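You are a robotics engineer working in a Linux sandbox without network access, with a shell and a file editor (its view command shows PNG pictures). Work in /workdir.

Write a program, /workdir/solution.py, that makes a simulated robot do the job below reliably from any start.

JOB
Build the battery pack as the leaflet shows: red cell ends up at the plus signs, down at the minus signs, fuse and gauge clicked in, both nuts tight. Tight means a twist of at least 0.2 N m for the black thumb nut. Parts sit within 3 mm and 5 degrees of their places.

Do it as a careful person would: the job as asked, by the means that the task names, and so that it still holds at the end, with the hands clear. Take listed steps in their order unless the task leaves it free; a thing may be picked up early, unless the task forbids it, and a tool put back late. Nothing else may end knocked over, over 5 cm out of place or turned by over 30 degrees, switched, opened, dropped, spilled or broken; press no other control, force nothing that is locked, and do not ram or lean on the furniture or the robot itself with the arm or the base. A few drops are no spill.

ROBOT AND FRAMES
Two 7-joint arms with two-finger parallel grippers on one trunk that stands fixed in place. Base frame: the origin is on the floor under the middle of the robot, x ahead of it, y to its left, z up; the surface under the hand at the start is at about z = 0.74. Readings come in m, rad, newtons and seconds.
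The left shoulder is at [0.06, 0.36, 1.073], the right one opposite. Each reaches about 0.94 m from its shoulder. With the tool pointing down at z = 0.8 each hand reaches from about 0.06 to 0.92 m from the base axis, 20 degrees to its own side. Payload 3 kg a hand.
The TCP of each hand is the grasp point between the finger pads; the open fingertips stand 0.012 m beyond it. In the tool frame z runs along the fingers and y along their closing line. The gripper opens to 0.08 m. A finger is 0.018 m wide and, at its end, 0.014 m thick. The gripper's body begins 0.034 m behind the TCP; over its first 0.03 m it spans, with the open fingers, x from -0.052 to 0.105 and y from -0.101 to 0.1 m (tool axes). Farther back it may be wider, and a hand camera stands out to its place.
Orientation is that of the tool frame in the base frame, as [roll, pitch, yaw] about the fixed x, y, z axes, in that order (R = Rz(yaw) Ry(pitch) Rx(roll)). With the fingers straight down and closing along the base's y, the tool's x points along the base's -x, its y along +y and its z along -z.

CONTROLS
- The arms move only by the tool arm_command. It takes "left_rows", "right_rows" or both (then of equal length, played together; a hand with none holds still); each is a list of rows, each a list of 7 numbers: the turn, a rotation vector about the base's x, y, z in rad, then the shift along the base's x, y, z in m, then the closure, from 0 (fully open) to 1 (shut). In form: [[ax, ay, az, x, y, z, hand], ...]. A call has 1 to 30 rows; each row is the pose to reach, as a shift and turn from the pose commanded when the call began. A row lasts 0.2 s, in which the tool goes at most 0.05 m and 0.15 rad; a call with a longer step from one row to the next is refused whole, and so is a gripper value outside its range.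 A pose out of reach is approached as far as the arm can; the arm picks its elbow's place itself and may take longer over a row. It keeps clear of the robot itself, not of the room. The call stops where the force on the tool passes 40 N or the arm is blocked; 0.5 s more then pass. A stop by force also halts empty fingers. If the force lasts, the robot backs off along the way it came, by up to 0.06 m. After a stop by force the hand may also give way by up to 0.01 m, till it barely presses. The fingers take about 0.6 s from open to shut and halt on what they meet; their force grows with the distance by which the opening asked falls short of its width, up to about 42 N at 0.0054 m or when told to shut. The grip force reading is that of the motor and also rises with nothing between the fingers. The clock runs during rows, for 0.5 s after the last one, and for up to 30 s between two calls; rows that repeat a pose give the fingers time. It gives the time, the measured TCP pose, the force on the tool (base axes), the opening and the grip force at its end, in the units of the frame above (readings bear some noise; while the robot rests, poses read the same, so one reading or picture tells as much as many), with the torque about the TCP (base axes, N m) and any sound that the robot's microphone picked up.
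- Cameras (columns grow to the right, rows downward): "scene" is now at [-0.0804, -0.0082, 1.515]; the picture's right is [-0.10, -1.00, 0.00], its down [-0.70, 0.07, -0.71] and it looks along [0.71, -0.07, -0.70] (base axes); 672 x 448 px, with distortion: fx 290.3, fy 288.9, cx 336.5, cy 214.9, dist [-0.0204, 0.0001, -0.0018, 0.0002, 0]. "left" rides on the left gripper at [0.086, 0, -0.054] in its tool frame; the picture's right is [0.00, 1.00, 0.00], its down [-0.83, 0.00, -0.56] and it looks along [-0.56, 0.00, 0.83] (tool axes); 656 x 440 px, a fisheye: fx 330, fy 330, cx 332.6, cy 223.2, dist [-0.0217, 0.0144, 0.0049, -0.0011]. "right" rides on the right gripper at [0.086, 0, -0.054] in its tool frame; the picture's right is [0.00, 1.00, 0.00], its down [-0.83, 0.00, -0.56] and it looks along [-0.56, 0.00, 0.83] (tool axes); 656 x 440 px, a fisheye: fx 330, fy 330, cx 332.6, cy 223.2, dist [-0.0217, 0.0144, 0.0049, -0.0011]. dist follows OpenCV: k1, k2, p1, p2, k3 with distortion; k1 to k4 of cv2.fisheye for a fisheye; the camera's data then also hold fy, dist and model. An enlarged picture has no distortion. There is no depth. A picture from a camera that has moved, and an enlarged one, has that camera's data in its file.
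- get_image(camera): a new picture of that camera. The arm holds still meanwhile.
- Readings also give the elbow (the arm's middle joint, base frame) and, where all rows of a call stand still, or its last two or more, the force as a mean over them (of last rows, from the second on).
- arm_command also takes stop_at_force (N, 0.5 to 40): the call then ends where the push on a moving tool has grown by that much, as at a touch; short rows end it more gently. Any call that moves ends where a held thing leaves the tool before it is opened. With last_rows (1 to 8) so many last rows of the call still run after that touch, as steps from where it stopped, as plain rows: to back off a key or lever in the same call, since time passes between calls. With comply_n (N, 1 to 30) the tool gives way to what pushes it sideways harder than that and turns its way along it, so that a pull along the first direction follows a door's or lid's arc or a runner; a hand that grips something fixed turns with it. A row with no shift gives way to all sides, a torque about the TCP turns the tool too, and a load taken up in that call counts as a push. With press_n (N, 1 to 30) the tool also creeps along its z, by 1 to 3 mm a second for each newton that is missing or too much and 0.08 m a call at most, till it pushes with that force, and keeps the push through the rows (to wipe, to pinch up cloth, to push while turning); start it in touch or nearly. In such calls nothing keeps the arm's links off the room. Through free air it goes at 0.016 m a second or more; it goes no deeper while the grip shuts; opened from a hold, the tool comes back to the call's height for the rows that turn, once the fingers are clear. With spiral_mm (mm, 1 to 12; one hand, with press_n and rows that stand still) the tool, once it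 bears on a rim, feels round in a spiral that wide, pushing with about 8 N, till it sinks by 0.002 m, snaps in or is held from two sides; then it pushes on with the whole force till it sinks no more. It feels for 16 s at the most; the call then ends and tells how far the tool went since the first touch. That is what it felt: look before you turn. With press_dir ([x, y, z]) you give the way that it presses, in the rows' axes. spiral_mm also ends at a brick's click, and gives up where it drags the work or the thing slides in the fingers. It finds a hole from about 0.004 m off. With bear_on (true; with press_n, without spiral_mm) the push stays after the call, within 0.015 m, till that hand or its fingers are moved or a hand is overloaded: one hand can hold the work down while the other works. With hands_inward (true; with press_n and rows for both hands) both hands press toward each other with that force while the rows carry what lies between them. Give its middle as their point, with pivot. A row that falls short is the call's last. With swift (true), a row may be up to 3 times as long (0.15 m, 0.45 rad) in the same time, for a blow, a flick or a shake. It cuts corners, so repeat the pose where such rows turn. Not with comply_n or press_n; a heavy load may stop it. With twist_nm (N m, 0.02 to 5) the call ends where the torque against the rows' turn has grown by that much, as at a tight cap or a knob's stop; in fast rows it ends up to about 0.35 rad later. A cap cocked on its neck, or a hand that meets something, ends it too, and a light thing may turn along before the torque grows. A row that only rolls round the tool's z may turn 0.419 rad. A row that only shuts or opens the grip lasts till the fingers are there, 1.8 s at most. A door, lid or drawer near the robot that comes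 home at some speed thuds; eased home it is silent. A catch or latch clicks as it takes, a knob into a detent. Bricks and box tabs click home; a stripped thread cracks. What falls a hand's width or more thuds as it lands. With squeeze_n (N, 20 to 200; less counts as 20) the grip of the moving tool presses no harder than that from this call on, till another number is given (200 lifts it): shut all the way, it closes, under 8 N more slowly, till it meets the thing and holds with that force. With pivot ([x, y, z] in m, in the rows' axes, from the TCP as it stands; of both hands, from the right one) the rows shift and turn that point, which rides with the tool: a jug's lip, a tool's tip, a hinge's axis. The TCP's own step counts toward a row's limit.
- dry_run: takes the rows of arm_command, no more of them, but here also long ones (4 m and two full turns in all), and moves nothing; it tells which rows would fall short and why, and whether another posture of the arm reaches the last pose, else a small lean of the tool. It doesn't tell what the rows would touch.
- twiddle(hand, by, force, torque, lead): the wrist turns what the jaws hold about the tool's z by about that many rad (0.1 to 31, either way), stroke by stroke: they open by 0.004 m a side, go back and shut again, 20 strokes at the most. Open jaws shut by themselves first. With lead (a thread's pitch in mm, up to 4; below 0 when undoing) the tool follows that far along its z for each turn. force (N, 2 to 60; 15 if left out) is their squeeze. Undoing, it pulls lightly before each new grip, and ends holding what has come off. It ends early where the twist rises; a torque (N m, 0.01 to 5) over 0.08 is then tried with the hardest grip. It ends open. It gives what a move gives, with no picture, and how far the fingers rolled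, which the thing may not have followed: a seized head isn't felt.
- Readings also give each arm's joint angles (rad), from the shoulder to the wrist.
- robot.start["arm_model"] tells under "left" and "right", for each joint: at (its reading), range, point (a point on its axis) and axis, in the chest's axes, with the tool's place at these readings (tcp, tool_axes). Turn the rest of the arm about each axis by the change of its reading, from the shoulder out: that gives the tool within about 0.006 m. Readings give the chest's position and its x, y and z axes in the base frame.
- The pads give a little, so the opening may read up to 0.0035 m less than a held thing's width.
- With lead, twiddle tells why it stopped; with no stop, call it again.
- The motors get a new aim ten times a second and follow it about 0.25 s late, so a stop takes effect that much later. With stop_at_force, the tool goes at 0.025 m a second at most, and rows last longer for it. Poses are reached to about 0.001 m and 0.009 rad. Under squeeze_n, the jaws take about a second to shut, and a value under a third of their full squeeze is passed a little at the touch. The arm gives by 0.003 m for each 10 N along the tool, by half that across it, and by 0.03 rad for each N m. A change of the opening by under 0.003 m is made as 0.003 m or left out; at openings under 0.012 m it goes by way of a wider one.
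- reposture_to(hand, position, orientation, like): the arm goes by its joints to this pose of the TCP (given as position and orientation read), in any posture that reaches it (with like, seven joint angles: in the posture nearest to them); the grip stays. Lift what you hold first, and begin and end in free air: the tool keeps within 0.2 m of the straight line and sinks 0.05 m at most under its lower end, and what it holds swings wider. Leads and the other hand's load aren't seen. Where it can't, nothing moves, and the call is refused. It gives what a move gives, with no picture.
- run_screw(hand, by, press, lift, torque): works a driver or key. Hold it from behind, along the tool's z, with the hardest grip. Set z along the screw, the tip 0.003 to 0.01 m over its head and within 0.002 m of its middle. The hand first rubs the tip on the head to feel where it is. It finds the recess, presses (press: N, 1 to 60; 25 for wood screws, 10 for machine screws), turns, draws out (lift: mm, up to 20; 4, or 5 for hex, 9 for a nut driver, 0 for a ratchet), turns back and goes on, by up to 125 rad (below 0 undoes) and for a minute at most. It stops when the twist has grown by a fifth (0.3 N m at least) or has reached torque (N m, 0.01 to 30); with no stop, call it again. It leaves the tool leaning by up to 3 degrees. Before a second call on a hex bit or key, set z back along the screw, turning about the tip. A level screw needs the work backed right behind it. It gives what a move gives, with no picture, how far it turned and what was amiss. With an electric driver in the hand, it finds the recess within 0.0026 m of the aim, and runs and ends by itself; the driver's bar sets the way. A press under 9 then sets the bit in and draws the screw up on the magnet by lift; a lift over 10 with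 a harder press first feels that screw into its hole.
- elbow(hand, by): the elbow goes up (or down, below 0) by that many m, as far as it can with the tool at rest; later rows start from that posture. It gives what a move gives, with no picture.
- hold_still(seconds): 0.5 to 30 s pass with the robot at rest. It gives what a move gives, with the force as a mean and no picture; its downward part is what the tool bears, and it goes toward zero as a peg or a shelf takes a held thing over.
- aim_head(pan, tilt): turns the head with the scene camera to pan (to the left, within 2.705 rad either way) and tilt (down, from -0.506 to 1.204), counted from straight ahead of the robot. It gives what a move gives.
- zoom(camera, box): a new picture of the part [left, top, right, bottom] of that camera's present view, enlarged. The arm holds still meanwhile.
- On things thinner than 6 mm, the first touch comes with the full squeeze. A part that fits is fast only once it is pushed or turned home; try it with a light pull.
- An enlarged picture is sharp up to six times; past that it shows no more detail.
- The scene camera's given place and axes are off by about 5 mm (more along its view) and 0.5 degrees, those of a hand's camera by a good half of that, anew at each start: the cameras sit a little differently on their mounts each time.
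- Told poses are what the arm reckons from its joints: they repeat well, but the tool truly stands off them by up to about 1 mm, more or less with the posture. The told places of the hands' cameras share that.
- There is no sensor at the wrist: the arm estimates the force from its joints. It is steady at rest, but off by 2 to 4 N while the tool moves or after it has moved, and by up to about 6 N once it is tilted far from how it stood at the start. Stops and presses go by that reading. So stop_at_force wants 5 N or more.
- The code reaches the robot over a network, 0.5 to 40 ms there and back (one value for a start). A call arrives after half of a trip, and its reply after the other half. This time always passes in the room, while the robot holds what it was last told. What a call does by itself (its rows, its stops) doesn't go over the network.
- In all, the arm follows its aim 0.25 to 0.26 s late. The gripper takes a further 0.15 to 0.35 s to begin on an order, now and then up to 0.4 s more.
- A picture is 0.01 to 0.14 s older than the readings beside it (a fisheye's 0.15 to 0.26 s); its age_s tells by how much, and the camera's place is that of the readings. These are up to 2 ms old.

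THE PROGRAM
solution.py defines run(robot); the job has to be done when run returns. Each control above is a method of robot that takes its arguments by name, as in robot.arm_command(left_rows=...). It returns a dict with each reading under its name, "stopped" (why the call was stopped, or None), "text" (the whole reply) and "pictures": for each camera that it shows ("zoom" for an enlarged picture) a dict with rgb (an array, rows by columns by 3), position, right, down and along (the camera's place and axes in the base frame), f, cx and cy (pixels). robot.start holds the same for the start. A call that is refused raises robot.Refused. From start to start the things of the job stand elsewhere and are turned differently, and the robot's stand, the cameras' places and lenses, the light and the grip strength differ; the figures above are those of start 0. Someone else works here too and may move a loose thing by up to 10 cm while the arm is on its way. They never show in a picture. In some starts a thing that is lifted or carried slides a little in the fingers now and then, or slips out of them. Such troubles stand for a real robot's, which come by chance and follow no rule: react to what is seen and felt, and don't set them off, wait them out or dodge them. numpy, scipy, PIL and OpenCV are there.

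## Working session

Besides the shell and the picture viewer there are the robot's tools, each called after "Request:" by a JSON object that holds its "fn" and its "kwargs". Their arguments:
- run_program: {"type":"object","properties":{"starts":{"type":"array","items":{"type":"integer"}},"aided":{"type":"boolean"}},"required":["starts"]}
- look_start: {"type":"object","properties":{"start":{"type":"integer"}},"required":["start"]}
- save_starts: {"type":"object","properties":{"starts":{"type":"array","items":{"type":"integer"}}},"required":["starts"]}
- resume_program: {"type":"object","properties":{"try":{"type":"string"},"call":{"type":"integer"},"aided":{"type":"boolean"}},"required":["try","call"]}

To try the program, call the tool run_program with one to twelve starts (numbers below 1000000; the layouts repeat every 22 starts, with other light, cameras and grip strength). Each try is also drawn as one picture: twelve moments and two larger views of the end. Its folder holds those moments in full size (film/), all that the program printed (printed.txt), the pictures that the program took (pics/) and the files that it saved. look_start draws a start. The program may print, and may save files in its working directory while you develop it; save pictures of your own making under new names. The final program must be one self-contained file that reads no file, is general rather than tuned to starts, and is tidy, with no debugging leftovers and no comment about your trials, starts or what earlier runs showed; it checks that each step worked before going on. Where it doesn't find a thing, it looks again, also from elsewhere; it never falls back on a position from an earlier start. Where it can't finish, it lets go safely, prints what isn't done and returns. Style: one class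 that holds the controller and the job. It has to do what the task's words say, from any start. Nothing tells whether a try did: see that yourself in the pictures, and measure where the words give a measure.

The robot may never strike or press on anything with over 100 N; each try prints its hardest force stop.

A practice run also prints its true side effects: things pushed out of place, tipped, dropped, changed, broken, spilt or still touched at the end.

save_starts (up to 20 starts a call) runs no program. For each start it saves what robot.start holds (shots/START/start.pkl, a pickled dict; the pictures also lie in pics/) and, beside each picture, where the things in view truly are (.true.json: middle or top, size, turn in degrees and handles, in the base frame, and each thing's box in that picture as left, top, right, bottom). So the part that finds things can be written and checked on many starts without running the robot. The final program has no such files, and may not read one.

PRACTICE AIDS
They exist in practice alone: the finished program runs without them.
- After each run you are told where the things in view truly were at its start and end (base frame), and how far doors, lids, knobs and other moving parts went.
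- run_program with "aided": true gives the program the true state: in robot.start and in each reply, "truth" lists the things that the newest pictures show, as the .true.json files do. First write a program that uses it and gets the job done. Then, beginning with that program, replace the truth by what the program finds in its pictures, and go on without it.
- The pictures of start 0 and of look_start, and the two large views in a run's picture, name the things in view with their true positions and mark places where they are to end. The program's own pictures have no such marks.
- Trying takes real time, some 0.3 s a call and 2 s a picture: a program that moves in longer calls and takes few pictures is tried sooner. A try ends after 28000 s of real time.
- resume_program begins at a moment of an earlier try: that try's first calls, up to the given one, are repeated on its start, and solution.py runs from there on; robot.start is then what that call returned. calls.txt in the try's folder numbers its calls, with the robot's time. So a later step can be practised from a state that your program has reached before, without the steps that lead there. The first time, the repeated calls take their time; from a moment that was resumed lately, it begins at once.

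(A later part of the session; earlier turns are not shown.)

```bash
cd /workdir; ls; wc -l src/*; ls runs | tail -40; cp -r src bak/src_034
```

```text
bak
build.py
d1.py
d2.py
d3.py
dev_tail.py
dimfit.py
dims.py
e1.py
e2.py
e3.py
ed.py
ex.py
g1.py
lg.py
lo.sh
m1.py
m2.py
m3.py
m4.py
mont.py
o1.py
o2.py
o3.py
o4.py
o5.py
o6.py
o7.py
o8.py
off.py
p1.py
p2.py
p3.py
p4.py
p5.py
p6.py
p7.py
pics
q1.py
q2.py
q3.py
runs
s1.py
shots
solution.py
src
start0
surveys.pkl
t1.py
t2.py
t3.py
t4.py
t5.py
t6.py
t7.py
t8.py
t9.py
tr.py
tri.py
v
vf.py
vl.py
vp.py
  174 src/a_head.py
  174 src/b_shapes.py
  328 src/c_robot.py
  155 src/d_vision.py
  252 src/e_survey.py
   94 src/f_plan.py
  166 src/g_handle.py
  134 src/h_plug.py
  190 src/i_job.py
    4 src/z_run.py
 1671 total
005_start8
005_start9
006_start0
007_start0
007_start4
008_start1
008_start10
008_start2
008_start3
008_start5
008_start6
008_start7
008_start8
008_start9
009_start10
009_start8
010_start8
011_start8
012_start8
013_start8
014_start8
015_start8
016_start8
017_start8
018_start8
019_start8
020_start8
021_start8
022_start8
023_start8
024_start8
025_start8
026_start8
027_start8
028_start8
029_start8
030_start8
031_start8
032_start8
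033_start8
```

```bash
cd /workdir; cat src/a_head.py src/b_shapes.py src/c_robot.py
```

```text
"""Builds the battery pack of the leaflet with two arms, guided by shape models of its parts."""

from itertools import product

import cv2
import numpy as np
from scipy import ndimage
from scipy.optimize import least_squares
from scipy.spatial import ConvexHull, cKDTree
from scipy.spatial.transform import Rotation

MM = 1e-3
DEG = np.pi / 180
X, Y, Z = np.eye(3)
DOWN = np.diag([-1.0, 1.0, -1.0])

# An edge is sought where one of these mixes of log(R, G, B) falls from its inside to its outside.
ANY, DARK, LIGHT, GREEN, YELLOW, WARM, BLUE, TEAL, RED = range(9)
MIXES = np.array([[0, 0, 0], [-.33, -.33, -.33], [.33, .33, .33], [-.6, 1, -.4], [.5, .5, -1],
                  [1, 0, -1], [-1, 0, 1], [-1, 1, 0], [1, -1, 0]], np.float32)


def turn(vector):
    return Rotation.from_rotvec(vector).as_matrix()


def turn_of(matrix):
    return Rotation.from_matrix(matrix[..., :3, :3]).as_rotvec()


def pose(position=(0, 0, 0), axes=np.eye(3)):
    """One frame, or many if several positions or axes are given."""
    result = np.zeros(np.broadcast_shapes(np.shape(position)[:-1], np.shape(axes)[:-2]) + (4, 4))
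    result[..., :3, :3], result[..., :3, 3], result[..., 3, 3] = axes, position, 1
    return result


def spun(degrees):
    """Frames turned about z."""
    return pose(axes=turn(np.multiply.outer(np.multiply(degrees, DEG), Z)))


def inverse(frame):
    return pose(-frame[:3, :3].T @ frame[:3, 3], frame[:3, :3].T)


def carry(frame, points):
    if frame.ndim == 2:
        return points @ frame[:3, :3].T + frame[:3, 3]
    return points @ frame[:, :3, :3].transpose(0, 2, 1) + frame[:, None, :3, 3]


def shifted(frame, shift):
    return pose(frame[..., :3, 3] + shift, frame[..., :3, :3])


def nudged(frame, change, about=None):
    """The frame shifted by change[:3] and turned by change[3:], at its own origin or in the frame about."""
    about = pose(frame[:3, 3]) if about is None else about
    return about @ pose(change[:3], turn(change[3:])) @ inverse(about) @ frame


def spreads(values):
    """Shifts in mm and turns in degrees, three of each by turns, in m and rad."""
    return np.multiply(values, np.resize(np.repeat([MM, DEG], 3), len(values)))


def unit(vectors):
    return vectors / (np.linalg.norm(vectors, axis=-1, keepdims=True) + 1e-12)


def oblong(length, width, z, at=(0, 0), radius=0.0):
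    """A level rectangle with round corners, counterclockwise, in mm."""
    points = []
    for quarter, corner in enumerate([(1, 1), (-1, 1), (-1, -1), (1, -1)]):
        middle = np.add(at, np.multiply(corner, (length / 2 - radius, width / 2 - radius)))
        for angle in (quarter + np.linspace(0, 1, 4 if radius else 1)) * np.pi / 2:
            points.append([*(middle + radius * np.array([np.cos(angle), np.sin(angle)])), z])
    return np.array(points)


def circle(diameter, z, at=(0, 0), sides=32):
    angle = np.arange(sides) * 2 * np.pi / sides
    return np.stack([at[0] + diameter / 2 * np.cos(angle), at[1] + diameter / 2 * np.sin(angle),
                     np.full(sides, z)], 1)


def block(length, width, low, high, at=(0, 0), radius=0.0, bevel=0.0):
    inner = (length - 2 * bevel, width - 2 * bevel)
    rings = [oblong(*inner, z, at, radius) for z in (low, high)]
    if bevel:
        rings += [oblong(*size, z, at) for z in (low + bevel, high - bevel)
                  for size in ((length, inner[1]), (inner[0], width))]
    return np.vstack(rings)


def rod(diameter, low, high, at=(0, 0), sides=32):
    return np.vstack([circle(diameter, z, at, sides) for z in (low, high)])


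def upright(loop, y):
    """A level loop stood up on the wall at y, facing away from the origin."""
    stood = np.stack([loop[:, 0], np.full(len(loop), y), loop[:, 1]], 1)
    return stood if y < 0 else stood[::-1]


def girth(points):
    return np.median(np.ptp(points, axis=0)) * MM


def shape(solids, marks=(), bands=(), spacing=2.0):
    """A model from convex solids (corners, outline mix, crease mix), flat marks (loop, mix)
    and the edges of bands round its z axis (loop, the way out of the band, mix)."""
    planes, corners, lines = [], [], []
    for points, rim, crease in solids:
        hull = ConvexHull(points)
        planes.append(np.unique(hull.equations.round(6), axis=0) * [1, 1, 1, MM])
        corners.append(points[hull.vertices] * MM)
        for face, neighbours in enumerate(hull.neighbors):
            for skipped, other in enumerate(neighbours):
                one, two = hull.equations[face, :3], hull.equations[other, :3]
                if other > face and one @ two < 0.9999 and rim is not None:
                    start, end = points[np.delete(hull.simplices[face], skipped)]
                    sharp = crease is not None and one @ two < 0.5
                    lines.append((start, end, one, two, one + two, rim, crease if sharp else -1, girth(points)))
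    for loop, mix in marks:
        following = np.roll(loop, -1, axis=0)
        normal = unit(np.cross(loop, following).sum(0))
        lines += [(start, end, normal, normal, np.cross(end - start, normal), -1, mix, girth(loop))
                  for start, end in zip(loop, following)]
    for loop, out, mix in bands:
        for start, end in zip(loop, np.roll(loop, -1, axis=0)):
            normal = unit((start + end) * [1, 1, 0])
            lines.append((start, end, normal, normal, out, -1, mix, girth(loop)))
    samples = []
    for start, end, *rest in lines:
        length = np.linalg.norm(end - start)
        count = max(1, round(length / spacing))
        samples += [((start + (end - start) * (k + 0.5) / count) * MM, (end - start) / length, *rest,
                     length / count / spacing) for k in range(count)]
    names = ("point", "tangent", "face1", "face2", "out", "rim", "crease", "girth", "weight")
    model = {name: np.array(column) for name, column in zip(names, zip(*samples))}
    return dict(model, planes=planes, corners=corners, extent=np.vstack(corners))


def skin(solids, spacing):
    """Points spread over the surfaces of convex solids (corners in m), their corners among them."""
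    points = [np.vstack(solids)]
    for corners in solids:
        for a, b, c in corners[ConvexHull(corners).simplices]:
            count = int(2 * max(np.linalg.norm(side) for side in (b - a, c - a, c - b)) / spacing) + 1
            one, two = (share.ravel() / count for share in np.indices((count + 1, count + 1)))
            points.append((a + one[:, None] * (b - a) + two[:, None] * (c - a))[one + two <= 1.001])
    points = np.vstack(points)
    first = np.unique(np.floor(points / spacing), axis=0, return_index=True)[1]
    return points[np.union1d(first, np.arange(sum(map(len, solids))))]




def attitude(swing, yaw):
    """Tool axes: straight down with that yaw, then leant by the level rotation vector swing."""
    return turn(swing) @ turn(np.multiply.outer(yaw, Z)) @ DOWN


def swing_and_yaw(tool):
    across = np.cross(-Z, tool[:3, 2])
    swing = unit(across) * np.arctan2(np.linalg.norm(across), -tool[2, 2])
    level = turn(-swing) @ tool[:3, :3] @ DOWN
    return swing, np.arctan2(level[1, 0], level[0, 0])


def wrapped(angle):
    return (angle + np.pi) % (2 * np.pi) - np.pi
# The kit, in mm. In each part's own frame x points right and y back as the leaflet shows it, z up.
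POSTS = [(-62, 0), (62, 0)]
PEGS = [(-24, 0), (24, 0)]
PLUS_SLOTS = [(x, y) for x in (-36, 12) for y in (12, -12)]
MINUS_SLOTS = [(x, y) for x in (-12, 36) for y in (12, -12)]
FOAMS = [(x, y) for x in (-173, -227, -281, -335) for y in (-125, -63)]
FOAM_TOP = 22
FUSE_STAND = (165, -36.3, 9.4)
FUSE_SOCKET, GAUGE_SOCKET, SOCKET_TOP = (-34, -10), (34, -11), 10.6
SOCKETS = dict(fuse=FUSE_SOCKET, gauge=GAUGE_SOCKET)
PINS = [(2.54 * k, 3) for k in range(-3, 4)] + [(-7.62, -3), (-5.08, -3)]
BLADES = [(-4.6, 0), (4.6, 0)]
MAT_TOP = 0.748
WALL = 0.65      # the hands stay within so many m to the right of the holder, as the table ends at a wall
FLIPPED, ON_BACK, ON_FRONT = (pose(axes=turn(X * angle * DEG)) for angle in (180, -90, 90))
SEATS = dict(holder=0, cell=38.4, frame=59.5, link=71, board=80.6, fuse=91.2, gauge=91.2, hood=78.5, nut=110.5)
STEPS = [("holder", "holder", [(0, 0)], pose()),
         ("cells with the red end up", "cell", PLUS_SLOTS, pose()),
         ("cells with the red end down", "cell", MINUS_SLOTS, FLIPPED),
         ("frame", "frame", [(0, 0)], pose()), ("link plates", "link", PEGS, pose()),
         ("board", "board", [(0, 0)], pose()), ("fuse", "fuse", [FUSE_SOCKET], pose()),
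         ("gauge", "gauge", [GAUGE_SOCKET], pose()), ("hood", "hood", [(0, 0)], pose()),
         ("thumb nuts", "nut", POSTS, pose())]
THREAD = 6.2     # how far a nut runs down its post, at 1 mm a turn

STROKE = 120     # by how many degrees a nut is turned with one grip
PLAY = 8 * MM    # by how much the jaws open wider than what they take
HOP = 3.0        # the cost of setting a part down on the way, against those of grips and postures

# The hand, in mm in the tool's frame; a finger as it stands when shut.
CAMERA_AXES = np.array([[0, 1, 0], [-0.83, 0, -0.56], [-0.56, 0, 0.83]])
FINGER = [np.vstack([oblong(13, 14, 12, (0, 7)), block(18, 14, -6, 9.5, (0, 7))]),
          np.vstack([oblong(18, 6, -6, (0, 11)), block(21, 15.5, -37, -27, (0, 18.75))])]
PALM = [np.vstack([oblong(34, 180, -35), oblong(42, 204, -46), oblong(64, 204, -103)]),
        block(20, 30, -78, -44, (-42, 0)), block(24, 22, -21, 1) @ CAMERA_AXES + [86, 0, -54],
        np.vstack([oblong(9, 10, -61, (85, 0)), oblong(9, 10, -84, (28, 0))]),
        rod(100, -160, -103, sides=12), rod(150, -260, -170, sides=12)]


def make_models():
    holder = shape(
        [(block(150, 64, 0, 6, radius=4), None, None), (block(104, 56, 6, 38, radius=5), DARK, ANY),
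         (block(16, 15.6, 6, 15.5, (66, -20), bevel=1), YELLOW, None)]
        + [(rod(10.9, 6, 59, at, 24), DARK, ANY) for at in POSTS]
        + [(np.vstack([rod(5.8, 59, 115, at, 24), circle(3, 117, at, 24)]), ANY, None) for at in POSTS],
        [(circle(19, 38, at), DARK) for at in PLUS_SLOTS + MINUS_SLOTS]
        + [(upright(oblong(17.2, 17.3, 0, (x, 23.8), 2), -28), mix)
           for slots, mix in ((PLUS_SLOTS, RED), (MINUS_SLOTS, LIGHT)) for x, _ in slots[::2]])
    mat = shape([(block(768, 329, -8, 0, (0, -25), 8), None, None)],
                [(oblong(762.7, 323.4, 0, (0, -25), 6), YELLOW), (oblong(757.8, 317.8, 0, (0, -25), 4), BLUE)],
                spacing=10)
    stand = shape([(block(27, 14, -9, 0, radius=0.8), WARM, None)], [(oblong(6.1, 1.7, 0, at), DARK) for at in BLADES],
                  spacing=1)
    rails = shape([(block(30, 16, 0, 9.4, (232, -36)), WARM, None)]
                  + [(block(6.3, 40, 0, 8, (x, -120)), WARM, None) for x in (191, 281)])
    foam = shape([(block(27.8, 27.8, 0, FOAM_TOP, radius=3), WARM, LIGHT)], [(circle(19.5, FOAM_TOP), DARK)],
                 spacing=1.5)
    cell = shape([(np.vstack([rod(18.4, -31.8, 31.3), rod(17, -32.5, 32)]), TEAL, None)],
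                 [(circle(15.2, 32), RED), (circle(7.4, 32.05, sides=16), BLUE), (circle(14, -32.5)[::-1], RED)],
                 [(circle(18.41, 26), Z, RED), (circle(18.41, 21), -Z, RED)])
    frame = shape(
        [(block(144, 54, 0, 10, radius=4.7), ANY, LIGHT)] + [(rod(14, 10, 21, at, 24), ANY, None) for at in POSTS]
        + [(np.vstack([block(7, 7, 10, 17.5, at), oblong(4, 4, 20.2, at)]), ANY, None) for at in PEGS],
        [(circle(19.6, 10, at), ANY) for at in PLUS_SLOTS + MINUS_SLOTS]
        + [(circle(7, 21, at, 16), DARK) for at in POSTS])
    link = shape([(block(43, 43, 0, 1.5, radius=6), WARM, None), (block(18, 18, 1.5, 9.5, radius=2), ANY, ANY)],
                 [(oblong(7.7, 7.7, 9.5), DARK)], spacing=1.5)
    board = shape(
        [(block(140, 50, 0, 1.6, radius=3), GREEN, None), (block(22, 30, 1.6, 14.6), ANY, None),
         (block(24, 11.1, 1.6, SOCKET_TOP, FUSE_SOCKET, 1), DARK, ANY),
         (block(28, 13, 1.6, SOCKET_TOP, GAUGE_SOCKET, 1), DARK, ANY)],
        [(circle(14.1, 1.6, at), WARM) for at in POSTS] + [(circle(6.9, 1.6, at, 16), BLUE) for at in POSTS]
        + [(oblong(5.9, 1.4, SOCKET_TOP, np.add(FUSE_SOCKET, at)), DARK) for at in BLADES]
        + [(oblong(1.4, 1.4, SOCKET_TOP, np.add(GAUGE_SOCKET, at)), DARK) for at in PINS])
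    fuse = shape([(block(18.3, 4.5, 0, 10.2, bevel=0.3), BLUE, None),
                  (block(19.3, 5.3, 9.6, 12.4, bevel=0.5), BLUE, None)]
                 + [(block(5.25, 0.7, -7, 0.3, at), ANY, None) for at in BLADES],
                 [(oblong(1.5, 1.6, 12.45, (x, 0)), WARM) for x in (7.2, -7.2)], spacing=0.8)
    case = np.vstack([oblong(28 - 2 * inset, 12.9 - 2 * inset, z, radius=0.3 if inset else 0.9)
                      for inset, z in ((1.2, 0), (0, 1.2), (0, 11.7), (1.2, 12.9))])
    gauge = shape([(case, DARK, None)] + [(block(0.8, 0.8, -6.9, 0.3, at), ANY, None) for at in PINS],
                  [(oblong(3.9, 8.2, 13.1, (5 * k - 10, 0)), mix)
                   for k, mix in enumerate((RED, WARM, GREEN, GREEN, GREEN))], spacing=1.2)
    hood = shape([(block(148, 58, 0, 32, radius=4), YELLOW, ANY)],
                 [(circle(6.8, 32, at, 16), DARK) for at in POSTS]
                 + [(oblong(55.8, 29.8, 32, (-16, 0)), DARK), (oblong(29.6, 13.7, 32, (34, -11), 1.5), DARK)])
    lobes = circle(1, 0, sides=72) * np.resize(23.5 - 1.2 * np.cos(np.arange(6) * np.pi / 3), (72, 1)) + 16.4 * Z
    knob = carry(spun(15), np.vstack([rod(26, 5.8, 15.4, sides=12), circle(22, 16.3, sides=12)]))
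    nut = shape([(knob, DARK, None), (rod(16.5, 0, 5.8), None, None)], [(lobes, ANY)], spacing=1.3)
    lean = turn(X * 62 * DEG).T
    leaflet = shape([(np.vstack([oblong(420, 297, 0, (0, 148.5)) @ lean, oblong(420, 170, -2, (0, 86))]), LIGHT, None)],
                    [(oblong(133, 52.5, 0.1, (127.5, 45.8), 3) @ lean, YELLOW),
                     (oblong(50, 26.5, 0.1, (113, 44.8)) @ lean, DARK)], spacing=6)
    socket = shape([(block(26, 12, -9, 0), DARK, ANY)], spacing=1.5)
    return dict(leaflet=leaflet, holder=holder, mat=mat, stand=stand, rails=rails, foam=foam, socket=socket, cell=cell,
                frame=frame, link=link, board=board, fuse=fuse, gauge=gauge, hood=hood, nut=nut)


def pinches(point, closing, width, leans, cost=0.0, up=Z, lifts=(0,), rolls=(0,), sides=(1, -1)):
    """Ways to hold a part, as (tool frame in the part's frame, width, cost).

    The pads close along closing, centred over point, their lowest corners level with it or lifts higher."""
    result = []
    for lift, lean, roll, side in product(lifts, leans, rolls, sides):
        along = turn(side * closing * lean * DEG) @ -up
        axes = np.stack([np.cross(side * closing, along), side * closing, along], 1) @ turn(X * roll * DEG)
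        pad = np.vstack([oblong(size, width + 4, z - 3) for size, z in ((13, 12), (18, 9.5))]) @ axes.T
        centre = point + up * (lift - (pad @ up).min()) - 3 * axes[:, 2]
        result.append((pose(centre * MM, axes), width * MM,
                       cost + 0.3 * lift + 0.4 * (lean / 30) ** 2 + (roll / 8) ** 2))
< truncated lines 285-430 >
....held[hand] and "left the tool" in reply["stopped"]:
                raise RuntimeError(f"the {self.held[hand][0]['kind']} slipped out of the fingers")
            if reply["stopped"]:
                return reply["stopped"]
        return None

    def settle(self, hand):
        """In free air the readings scatter about the commanded pose, so their mean tells where that is."""
        self.arrivals[hand] += 1
        miss = inverse(self.aim[hand]) @ self.tool(hand)
        share = 1 / self.arrivals[hand]
        self.aim[hand] = self.aim[hand] @ pose(share * miss[:3, 3], turn(share * turn_of(miss)))

    def straight(self, start, goal, step=0.04):
        """The poses of a straight move."""
        shift, angle = goal[:3, 3] - start[:3, 3], turn_of(goal[:3, :3] @ start[:3, :3].T)
        count = int(max(np.linalg.norm(shift) / step, np.linalg.norm(angle) / 0.13)) + 1
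        shares = np.arange(1, count + 1)[:, None] / count
        return list(pose(start[:3, 3] + shares * shift, turn(shares * angle) @ start[:3, :3]))

    def glide(self, hand, goal, step=0.04, rest=0, **options):
        return self.play(hand, self.straight(self.aim[hand], goal, step) + [goal] * rest, **options)

    def set_jaws(self, hand, opening):
        self.closure[hand] = float(np.clip(1 - opening / 0.08, 0, 1))
        self.play(hand, [self.aim[hand]])

    @staticmethod
    def told_pose(picture):
        left, _, right = np.linalg.svd(np.array([picture["right"], picture["down"], picture["along"]]).T)
        return pose(picture["position"], left @ right)

    def eye(self, hand, tools):
        return tools @ self.mount[hand] @ self.skew[hand]

    def snap(self, hand, point, radius):
        """An undistorted picture of what lies within radius of point."""
        lens, local = self.lens[hand], carry(inverse(self.eye(hand, self.tool(hand))), point)
        size = np.array(lens["rgb"].shape[1::-1], float)
        centre = [lens["cx"], lens["cy"]] + lens["f"] * unit(local[:2]) * np.arccos(unit(local)[2])
        half = np.clip(lens["f"] * np.arctan(radius / np.linalg.norm(local)), 45, size[1] / 2 - 1)
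        centre = np.clip(centre, half, size - half)
        picture = self.call("zoom", camera=hand, box=[*map(float, centre - half), *map(float, centre + half)])
        return self.view_of(hand, picture["pictures"]["zoom"])

    def view_of(self, hand, picture):
        told, tool = self.told_pose(picture), self.tool(hand)
        fingers = [(self.finger, tool @ side @ pose(Y * self.opening(hand) / 2)) for side in spun([0, 180])]
        return dict(hand=hand, told=told, pose=told @ self.skew[hand], tool=tool, f=picture["f"],
                    centre=np.array([picture["cx"], picture["cy"]]), screens=fingers + [(self.palm, tool)],
                    log=np.log(picture["rgb"].astype(np.float32) + 12))

    # ------------------------------------------------------------ reach and clearance

    def strain(self, hand, tools, margin=6 * MM):
        """How ill the arm takes each of these tool poses with its elbow up; infinite if it can't."""
        along = tools[:, :3, 2]
        flange = tools[:, :3, 3] - 0.207 * along - self.shoulder(hand)
        offset = 0 * along
        for _ in range(4):
            wrist = flange - 0.088 * offset
            span, outward = np.linalg.norm(wrist, axis=1), unit(wrist * [1, 1, 0])
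            pitch = (np.arccos(np.clip((span ** 2 + 0.0476) / (0.7856 * span), -1, 1))
                     - np.arcsin(wrist[:, 2] / span) + 0.2116)
            forearm = outward * np.cos(pitch)[:, None] - np.outer(np.sin(pitch), Z)
            normal, hinge = np.cross(Z, outward), np.cross(forearm, along)
            bend = (hinge * normal).sum(1)
            hinge = unit(hinge * np.sign(bend)[:, None] + 0.15 * normal)
            offset = unit(np.cross(along, hinge))
        spare = 0.7194 - np.linalg.norm(flange - 0.088 * offset, axis=1)
        roll = np.arccos(np.clip((hinge * normal).sum(1), -1, 1))
        twist = np.arctan2(-(offset * tools[:, :3, 1]).sum(1), -(offset * tools[:, :3, 0]).sum(1))
        twist = wrapped(twist + self.SIDES[hand] * 45 * DEG)
        cost = (np.maximum(0, (22 * MM - spare) / (16 * MM)) ** 2 + 0.5 * (roll / (60 * DEG)) ** 2
                + 0.3 * (twist / (150 * DEG)) ** 4)
        return np.where((spare > margin) & (bend > -0.3) & (roll < 70 * DEG) & (abs(twist) < 152 * DEG), cost, np.inf)

    def raise_relief(self, heights, model, place):
        """Raises the heights to the top of a model."""
        for corners in model["corners"]:
            corners = carry(place, corners)
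            planes = np.unique(ConvexHull(corners).equations.round(5), axis=0)
            planes[:, 3] -= 0.5 * MM * np.linalg.norm(planes[:, :2], axis=1)
            low = np.clip((corners[:, :2].min(0) - self.CORNER) / MM - 1, 0, self.CELLS).astype(int)
            high = np.clip((corners[:, :2].max(0) - self.CORNER) / MM + 3, 0, self.CELLS).astype(int)
            x, y = (self.CORNER[k] + MM * np.arange(low[k], high[k]) for k in (0, 1))
            top, bottom = np.full((len(x), len(y)), np.inf), np.full((len(x), len(y)), -np.inf)
            for a, b, c, d in planes:
                level = -(a * x[:, None] + b * y + d) / (c if abs(c) > 1e-6 else 1e-6)
                top, bottom = (top, np.maximum(bottom, level)) if c < -1e-6 else (np.minimum(top, level), bottom)
            patch = heights[low[0]:high[0], low[1]:high[1]]
            patch[:] = np.maximum(patch, np.where(top >= bottom, np.minimum(top, corners[:, 2].max()), 0))

    def relief(self, without=(), extra=()):
        """Maps of the height of all that stands on the table, widened by nothing, 1, 5 and 14 mm."""
        heights = self.ground.copy()
        for model, place in [self.item(part) for part in self.parts
                             if not any(part is other for other in without)] + list(extra):
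            self.raise_relief(heights, model, place)
        return {reach: cv2.dilate(heights, cv2.getStructuringElement(cv2.MORPH_ELLIPSE, (2 * reach + 1,) * 2))
                for reach in (0, 1, 5, 14)}

    def height(self, heights, points):
        index = np.clip((points[..., :2] - self.CORNER) / MM + 0.5, 0, np.subtract(self.CELLS, 1)).astype(int)
        return heights[index[..., 0], index[..., 1]]

    def gap(self, heights, frames, points):
        """For each frame, the least height of these points in it over a map."""
        world = carry(frames, points)
        return (world[..., 2] - self.height(heights, world)).min(-1)

    def finger_points(self, openings):
        one = self.finger_skin + np.multiply.outer(openings, Y / 2)[..., None, :]
        return np.concatenate([one, one * [1, -1, 1]], -2)

    def crowding(self, relief, tools, openings):
        """How near the hand comes to things at each of these poses; infinite if it touches them."""
        cost = np.zeros(len(tools))
        for chunk in np.array_split(np.arange(len(tools)), len(tools) // 500 + 1):
            for palm, reach, least, price in ((False, 1, 0.2, np.inf), (True, 5, 2, np.inf), (False, 5, 0, 0.7),
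                                              (True, 14, 6, 0.5)):
                chunk = chunk[np.isfinite(cost[chunk])]
                points = self.palm_skin if palm else self.finger_points(openings[chunk])
                cost[chunk[self.gap(relief[reach], tools[chunk], points) < least * MM]] += price
        return cost

    # ------------------------------------------------------------ moving through the room

    def route(self, hand, goal, relief, opening, start=None):
        """Poses that lead up from the start, over all that is in the way and down to the goal; None if none do."""
        start = self.aim[hand] if start is None else start
        points = np.vstack([self.finger_points(opening), self.palm_skin])
        if self.held[hand]:
            part, grip = self.held[hand]
            points = np.vstack([points, carry(inverse(grip), self.kinds[part["kind"]]["skin"])])
        swings, yaws = zip(*map(swing_and_yaw, (start, goal)))
        middles = [np.arctan2(*(end[:3, 3] - self.shoulder(hand))[1::-1]) - self.SIDES[hand] * 45 * DEG
                   for end in (start, goal)]
        yaws = [middle + wrapped(yaw - middle) for yaw, middle in zip(yaws, middles)]
        share = np.linspace(0, 1, 61)
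        bump = np.minimum(1, 4 * np.minimum(share, 1 - share))
        near = np.linalg.norm(goal[:2, 3] - start[:2, 3]) < 0.05 and abs(yaws[1] - yaws[0]) < 0.5
        for pull, righting in ((0, 0), (0.04, 0), (0.09, 0), (0.09, 0.7), (0.16, 0), (0.16, 0.7), (0.25, 0.7)):
            places = start[:3, 3] + np.outer(share, goal[:3, 3] - start[:3, 3])
            places += (pull * bump)[:, None] * unit((self.shoulder(hand) - places) * [1, 0.5, 0])
            swing = (swings[0] + np.outer(share, swings[1] - swings[0])) * (1 - righting * bump)[:, None]
            path = pose(places, attitude(swing, yaws[0] + share * (yaws[1] - yaws[0])))
            lift = 10 * MM - self.gap(relief[14], path, points)
            if not near:
                lift = np.maximum(lift, MAT_TOP + 0.075 - carry(path, points)[..., 2].min(1))
            path[:, 2, 3] = self.envelope(share, places[:, 2] + np.maximum(lift, 0))
            if path[:, 2, 3].max() < max(start[2, 3], goal[2, 3], 0.97) + 0.03 \
                    and np.isfinite(self.strain(hand, path[2:-2], 2 * MM)).all():
                steps = np.maximum(np.linalg.norm(np.diff(path[:, :3, 3], axis=0), axis=1) / 0.042, np.linalg.norm(
                    turn_of(path[1:, :3, :3] @ path[:-1, :3, :3].transpose(0, 2, 1)), axis=1) / 0.13)
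                length = np.append(0, np.cumsum(steps + 1e-6))
                marks = np.interp(np.linspace(0, length[-1], int(length[-1]) + 2)[1:], length, np.arange(61))
                index = np.minimum(marks.astype(int), 59)
                over = [nudged(path[k], (mark - k) * np.append(path[k + 1, :3, 3] - path[k, :3, 3], turn_of(
                    path[k + 1, :3, :3] @ path[k, :3, :3].T))) for k, mark in zip(index, marks)]
                up = self.straight(start, path[0]) + [path[0]] if path[0, 2, 3] > start[2, 3] + MM else []
                down = [path[-1]] + self.straight(path[-1], goal) if path[-1, 2, 3] > goal[2, 3] + MM else []
                return up + over + down
        return None

    @staticmethod
    def envelope(share, heights):
        """The lowest arch that lies over all the heights."""
        hull = ConvexHull(np.stack([np.append(share, [0, 1]), np.append(heights, [0, 0])], 1))
        index = np.sort(hull.vertices[hull.vertices < len(share)])
        return np.interp(share, share[index], heights[index])

    def home(self, hand):
        limit = -1 if self.holder is None else round(self.holder[1, 3] - WALL + 0.15, 1)
        return pose((0.42, max(limit, 0.42 * self.SIDES[hand]), 1.03), DOWN)

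    def swivel(self, hand):
        """How far the elbow has swung from its highest place, round the line from shoulder to wrist."""
        tool, upper = self.tool(hand), self.now[hand + "_elbow"] - self.shoulder(hand)
        line = unit(tool[:3, 3] - 0.207 * tool[:3, 2] - self.shoulder(hand))
        level = unit(np.cross(Z, line))
        return abs(np.arctan2(upper @ level, upper @ np.cross(line, level)))

    def wound(self, hand):
        """How far the upper arm has rolled; left to grow, this turns the shoulder over and the elbow out."""
        return abs(self.now[hand + "_joint angles"][2])

    def retire(self, hand):
        """Takes a hand out of the way, and unwinds its arm there."""
        if np.linalg.norm(self.aim[hand] - self.home(hand)) > 0.05:
            self.travel(hand, self.home(hand))
        if self.wound(hand) > 0.7:
            self.call("reposture_to", hand=hand, position=list(self.now[hand + "_position"]),
                      orientation=list(self.now[hand + "_orientation"]), like=[0, -0.5, 0, 2.7, 0, 1, 0])
            self.aim[hand], self.arrivals[hand] = self.tool(hand), 1

    def travel(self, hand, goal, opening=None):
        """Moves a hand, and what it holds, to a pose in free air; the other hand gets out of the way first."""
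        if np.linalg.norm(goal - self.home(hand)) > 1e-6:
            self.retire(self.OTHER[hand])
            if self.wound(hand) > 1.15:
                self.retire(hand)
        relief = self.relief([self.held[hand][0]] if self.held[hand] else [])
        widest = max(self.opening(hand), opening or 0)
        poses = self.route(hand, goal, relief, widest)
        if poses is None:
            legs = [self.route(hand, self.home(hand), relief, widest),
                    self.route(hand, goal, relief, widest, self.home(hand))]
            if None in legs:
                raise RuntimeError(f"no way for the {hand} hand")
            poses = legs[0] + legs[1]
        if opening is not None:
            self.closure[hand] = float(np.clip(1 - opening / 0.08, 0, 1))
        stop = self.play(hand, poses + [goal] * 2)
        if stop:
            raise RuntimeError(f"the {hand} hand was stopped on its way: {stop}")
        if np.linalg.norm(self.tool(hand)[:3, 3] - goal[:3, 3]) > 12 * MM:
            raise RuntimeError(f"the {hand} hand fell short")
        if self.swivel(hand) > 28 * DEG:
            self.call("elbow", hand=hand, by=0.1)
            self.aim[hand], self.arrivals[hand] = self.tool(hand), 1
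            self.glide(hand, goal, rest=2)
        self.settle(hand)

    def viewpoints(self, hand, point, distance, relief, flattest=32):
        """Tool poses from which the hand's camera looks at a point, with their costs."""
        yaw, pitch = (grid.ravel() for grid in np.meshgrid(np.arange(-180, 180, 15) * DEG,
                                                           np.arange(-24, flattest + 1, 8) * DEG))
        tools = pose(axes=turn(np.outer(yaw, Z)) @ turn(np.outer(-pitch, Y)) @ DOWN)
        eyes = self.eye(hand, tools)
        tools = shifted(tools, point - distance * unit(eyes[:, :3, 2] - 0.12 * eyes[:, :3, 1]) - eyes[:, :3, 3])
        cost = self.strain(hand, tools, 10 * MM)
        points = np.vstack([self.finger_points(0.08), self.palm_skin])
        lowest = carry(tools, points)[..., 2].min(1)
        cost[(self.gap(relief[14], tools, points) < 15 * MM) | (lowest < MAT_TOP + 0.075)] = np.inf
        turned = np.linalg.norm(turn_of(tools[:, :3, :3] @ self.aim[hand][:3, :3].T), axis=1)
        return tools, cost + 0.15 * turned

    def look_from(self, hand, point, radius, distance, sight):
        """A picture of a point, seen as nearly along sight as the arm allows; None if it can't be seen."""
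        tools, cost = self.viewpoints(hand, point, distance, self.relief())
        cost += 6 * np.linalg.norm(unit(point - self.eye(hand, tools)[:, :3, 3]) - unit(np.array(sight)), axis=1)
        if not np.isfinite(cost.min()):
            return None
        self.travel(hand, tools[cost.argmin()], 0.08)
        return self.snap(hand, point, radius)
```

```bash
cd /workdir; sed -n 105,174p src/b_shapes.py; sed -n 1,85p src/c_robot.py
```

```text
        along = turn(side * closing * lean * DEG) @ -up
        axes = np.stack([np.cross(side * closing, along), side * closing, along], 1) @ turn(X * roll * DEG)
        pad = np.vstack([oblong(size, width + 4, z - 3) for size, z in ((13, 12), (18, 9.5))]) @ axes.T
        centre = point + up * (lift - (pad @ up).min()) - 3 * axes[:, 2]
        result.append((pose(centre * MM, axes), width * MM,
                       cost + 0.3 * lift + 0.4 * (lean / 30) ** 2 + (roll / 8) ** 2))
    return result


def snatches(corners, up, low, leans, rolls=(0,), angles=range(0, 180, 15)):
    """Rough ways to hold these corners from any side, good enough to move a part to a better place."""
    result = []
    for angle in angles:
        closing = turn(up * angle * DEG) @ X
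        across = np.cross(up, closing)
        reach = corners @ closing
        ends = [(corners[abs(reach - end) < 1.5] @ across).mean() for end in (reach.min(), reach.max())]
        point = closing * (reach.min() + reach.max()) / 2 + across * np.mean(ends) + up * low
        skew = min(abs(ends[0] - ends[1]) / np.ptp(reach), 1)
        result += pinches(point, closing, np.ptp(reach), leans, 3 * skew, up, rolls=rolls)
    return result


def make_kinds(models):
    """For each kind of part: how many there are, its symmetry, the ways it rests, its colours and its grips."""
    leans = (0, 7, -7, 14, -14, 22, -22, 30, -30, 38, -38, 46, -46)
    steep = (0, 15, -15, 30, -30, 40, -40, 45, -45, 50, -50)
    level, dark = [pose()], (0, -0.5, -0.5)
    return dict(
        holder=dict(
            count=1, turns=1, rests=level, colours=[(dark, 0.45, 0.3)],
            firm=[grip for at in POSTS for grip in pinches((*at, 92), X, 5.8, leans[:7])]),
        hood=dict(
            count=1, turns=1, rests=level, colours=[((0.5, 0.5, -1), 0.8, 0.4)],
            firm=[grip for x in (0, 20, -20, 38, -38, 55, -55) for grip in pinches((x, 0, 18), Y, 58, leans, abs(x) / 50)]),
        board=dict(
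            count=1, turns=1, rests=level, colours=[((-0.6, 1, -0.4), 0.14, 0.25)],
            firm=pinches((0, 0, 3.5), Y, 30, leans) + pinches((0, 6, 5), X, 22, leans, 2)
            + [grip for x in (30, -30, 50, -50) for grip in pinches((x, 0, -3), Y, 50, leans, 2 + abs(x) / 50)]),
        frame=dict(
            count=1, turns=2, rests=level, colours=[((1, 0, 0), 0.3, 0.35)],
            firm=[grip for x in (0, 20, 40, 58) for grip in pinches((x, 0, 2.5), Y, 54, leans, x / 50)]
            + [grip for closing in (X, Y) for grip in pinches((24, 0, 11), closing, 7, leans, 3)]),
        cell=dict(
            count=8, turns=24, rests=[pose(), FLIPPED], stands=level, nests=[(32.5, pose()), (32.5, FLIPPED)],
            lifts=(13, 16, 20), colours=[((-1, 1, 0), 0.12, 0.1)],
            firm=[grip for up in (Z, -Z) for lean in leans
                  for grip in pinches(up * (21 - abs(lean) / 12), Y, 18.4, [lean], up=up, sides=[1])]),
        link=dict(
            count=2, turns=4, rests=level, colours=[((1, 0, -1), 0.6, 0.35)],
            firm=pinches((0, 0, 2.7), Y, 18, leans, lifts=(0, 2), sides=[1]),
            rough=snatches(models["link"]["corners"][1] / MM, Z, 2.5, range(-36, 37, 4), (0, 8, -8, 14, -14),
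                           range(0, 90, 15))),
        fuse=dict(
            count=1, turns=2, rests=[ON_FRONT, ON_BACK], colours=[((-1, 0, 1), 0.25, 0.25)],
            firm=pinches((0, 0, 2.5), Y, 5, leans[:9], sides=[1]),
            weak=pinches(9 * Z - 1.7 * Y, X, 18.6, np.outer((1, -1), (0, 15, 30, 34, 40, 46, 50, 53)).ravel(), up=Y),
            rough=snatches(np.vstack(models["fuse"]["corners"][:2]) / MM, Y, -1.7, leans[5:], angles=range(-45, 46, 15))),
        nut=dict(
            count=2, turns=12, rests=level, lifts=(THREAD,), colours=[(dark, 0.45, 0.5)],
            firm=pinches((0, 0, 4), Y, 25.2, leans, sides=[1])),
        gauge=dict(
            count=1, turns=1, rests=[ON_FRONT], stands=[ON_FRONT, ON_BACK], nests=[(FOAM_TOP, pose())],
            colours=[(dark, 0.45, 0.45), ((0.7, 0.3, -1), 0.75, 0.03)],
            firm=pinches((0, 0, 3), Y, 13, leans[:9]),
            weak=[grip for up in (Y, -Y) for grip in pinches(13 * Z - 5 * up, X, 28, steep, up=up, lifts=(0, 2, 4))],
            rough=[grip for up in (Y, -Y) for low in (-5, -1)
                   for grip in snatches(models["gauge"]["extent"] / MM, up, low, leans[:9])]))


class PackBuilder:
    """Finds the kit with the hand cameras, plans grips round what stands in the way, and builds the pack."""

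    SIDES = {"left": 1, "right": -1}
    OTHER = {"left": "right", "right": "left"}
    CORNER, CELLS = np.array([0.2, -0.95]), (1050, 1700)    # the relief's corner, and its cells of 1 mm

    def __init__(self, robot):
        self.robot, self.now = robot, robot.start
        self.models = make_models()
        self.kinds = make_kinds(self.models)
        self.finger = shape([(solid, ANY, None) for solid in FINGER])
        self.palm = shape([(solid, ANY, None) for solid in PALM[:1]], spacing=50)
        self.finger_skin = skin([solid * MM for solid in FINGER], 4.5 * MM)
        self.palm_skin = np.vstack([skin([solid * MM for solid in PALM[:4]], 10 * MM),
                                    skin([solid * MM for solid in PALM[4:]], 25 * MM)])
        for kind, facts in self.kinds.items():
            self.prepare(kind, facts)
        self.aim = {hand: self.tool(hand) for hand in self.SIDES}
        self.closure = dict.fromkeys(self.SIDES, 0.0)
        self.lens = {hand: robot.start["pictures"][hand] for hand in self.SIDES}
        self.mount = {hand: inverse(self.tool(hand)) @ self.told_pose(self.lens[hand]) for hand in self.SIDES}
        self.skew = {hand: pose() for hand in self.SIDES}
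        self.arrivals = dict.fromkeys(self.SIDES, 1)
        self.held = dict.fromkeys(self.SIDES)
        self.holder, self.scenery, self.parts, self.mat_colour = None, [], [], {}

    def prepare(self, kind, facts):
        """Keeps the grips in which the hand clears the part itself, and notes the part's measures."""
        model = self.models[kind]
        ways = dict(grips=facts["firm"] + facts.get("weak", []), snatches=facts.get("rough"))
        for name in (name for name in ways if ways[name]):
            frames, widths, costs = map(np.array, zip(*ways[name]))
            points = carry(frames, self.palm_skin[self.palm_skin[:, 2] > -0.06])
            clear = np.all([(points @ planes[:, :3].T + planes[:, 3]).max(2).min(1) > 3 * MM
                            for planes in model["planes"][:2]], 0)
            facts[name] = dict(frames=frames[clear], widths=widths[clear], costs=costs[clear],
                               weak=np.flatnonzero(clear) >= len(facts["firm"]))
        facts["spins"] = spun(np.arange(facts["turns"]) * 360 / facts["turns"])
        facts["skin"] = skin([corners[::1 + len(corners) // 24] for corners in model["corners"]], 10 * MM)
        facts["middle"] = (model["extent"].min(0) + model["extent"].max(0)) / 2
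        facts["radius"] = np.linalg.norm(model["extent"] - facts["middle"], axis=1).max()

    # ------------------------------------------------------------ the robot

    def call(self, control, **arguments):
        reply = getattr(self.robot, control)(**arguments)
        if "left_position" in reply:
            self.now = reply
        return reply

    def tool(self, hand):
        return pose(self.now[hand + "_position"], Rotation.from_euler("xyz", self.now[hand + "_orientation"]).as_matrix())

    def opening(self, hand):
        return self.now[hand + "_width"]

    def force(self, hand):
        return np.array(self.now[hand + "_ft_force"])

    def shoulder(self, hand):
        return np.array([0.06, 0.36 * self.SIDES[hand], 1.073])

    def rows(self, hand, poses):
        start = self.aim[hand]
        return [[*map(float, turn_of(goal[:3, :3] @ start[:3, :3].T)), *map(float, goal[:3, 3] - start[:3, 3]),
                 self.closure[hand]] for goal in poses]

    def play(self, hand, poses, **options):
        """Takes the tool through these poses, one a row; returns why it was stopped, or None."""
        poses = list(poses)
        while poses:
            turned = np.linalg.norm(turn_of(np.array(poses[:30])[:, :3, :3] @ self.aim[hand][:3, :3].T), axis=1)
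            count = max(1, np.argmax(np.append(turned > 2.8, True)))
            reply = self.call("arm_command", **{hand + "_rows": self.rows(hand, poses[:count])}, **options)
            self.aim[hand], poses = poses[count - 1], poses[count:]
            miss = inverse(self.aim[hand]) @ self.tool(hand)
            give = (3 + np.linalg.norm(self.force(hand))) * MM
            if reply["stopped"] or "press_n" in options or np.linalg.norm(miss[:3, 3]) > give \
                    or np.linalg.norm(turn_of(miss)) > 0.04:
                self.aim[hand], self.arrivals[hand] = self.tool(hand), 0 if "press_n" in options else 2
            if reply["stopped"] and self.held[hand] and "left the tool" in reply["stopped"]:
                raise RuntimeError(f"the {self.held[hand][0]['kind']} slipped out of the fingers")
            if reply["stopped"]:
                return reply["stopped"]
```

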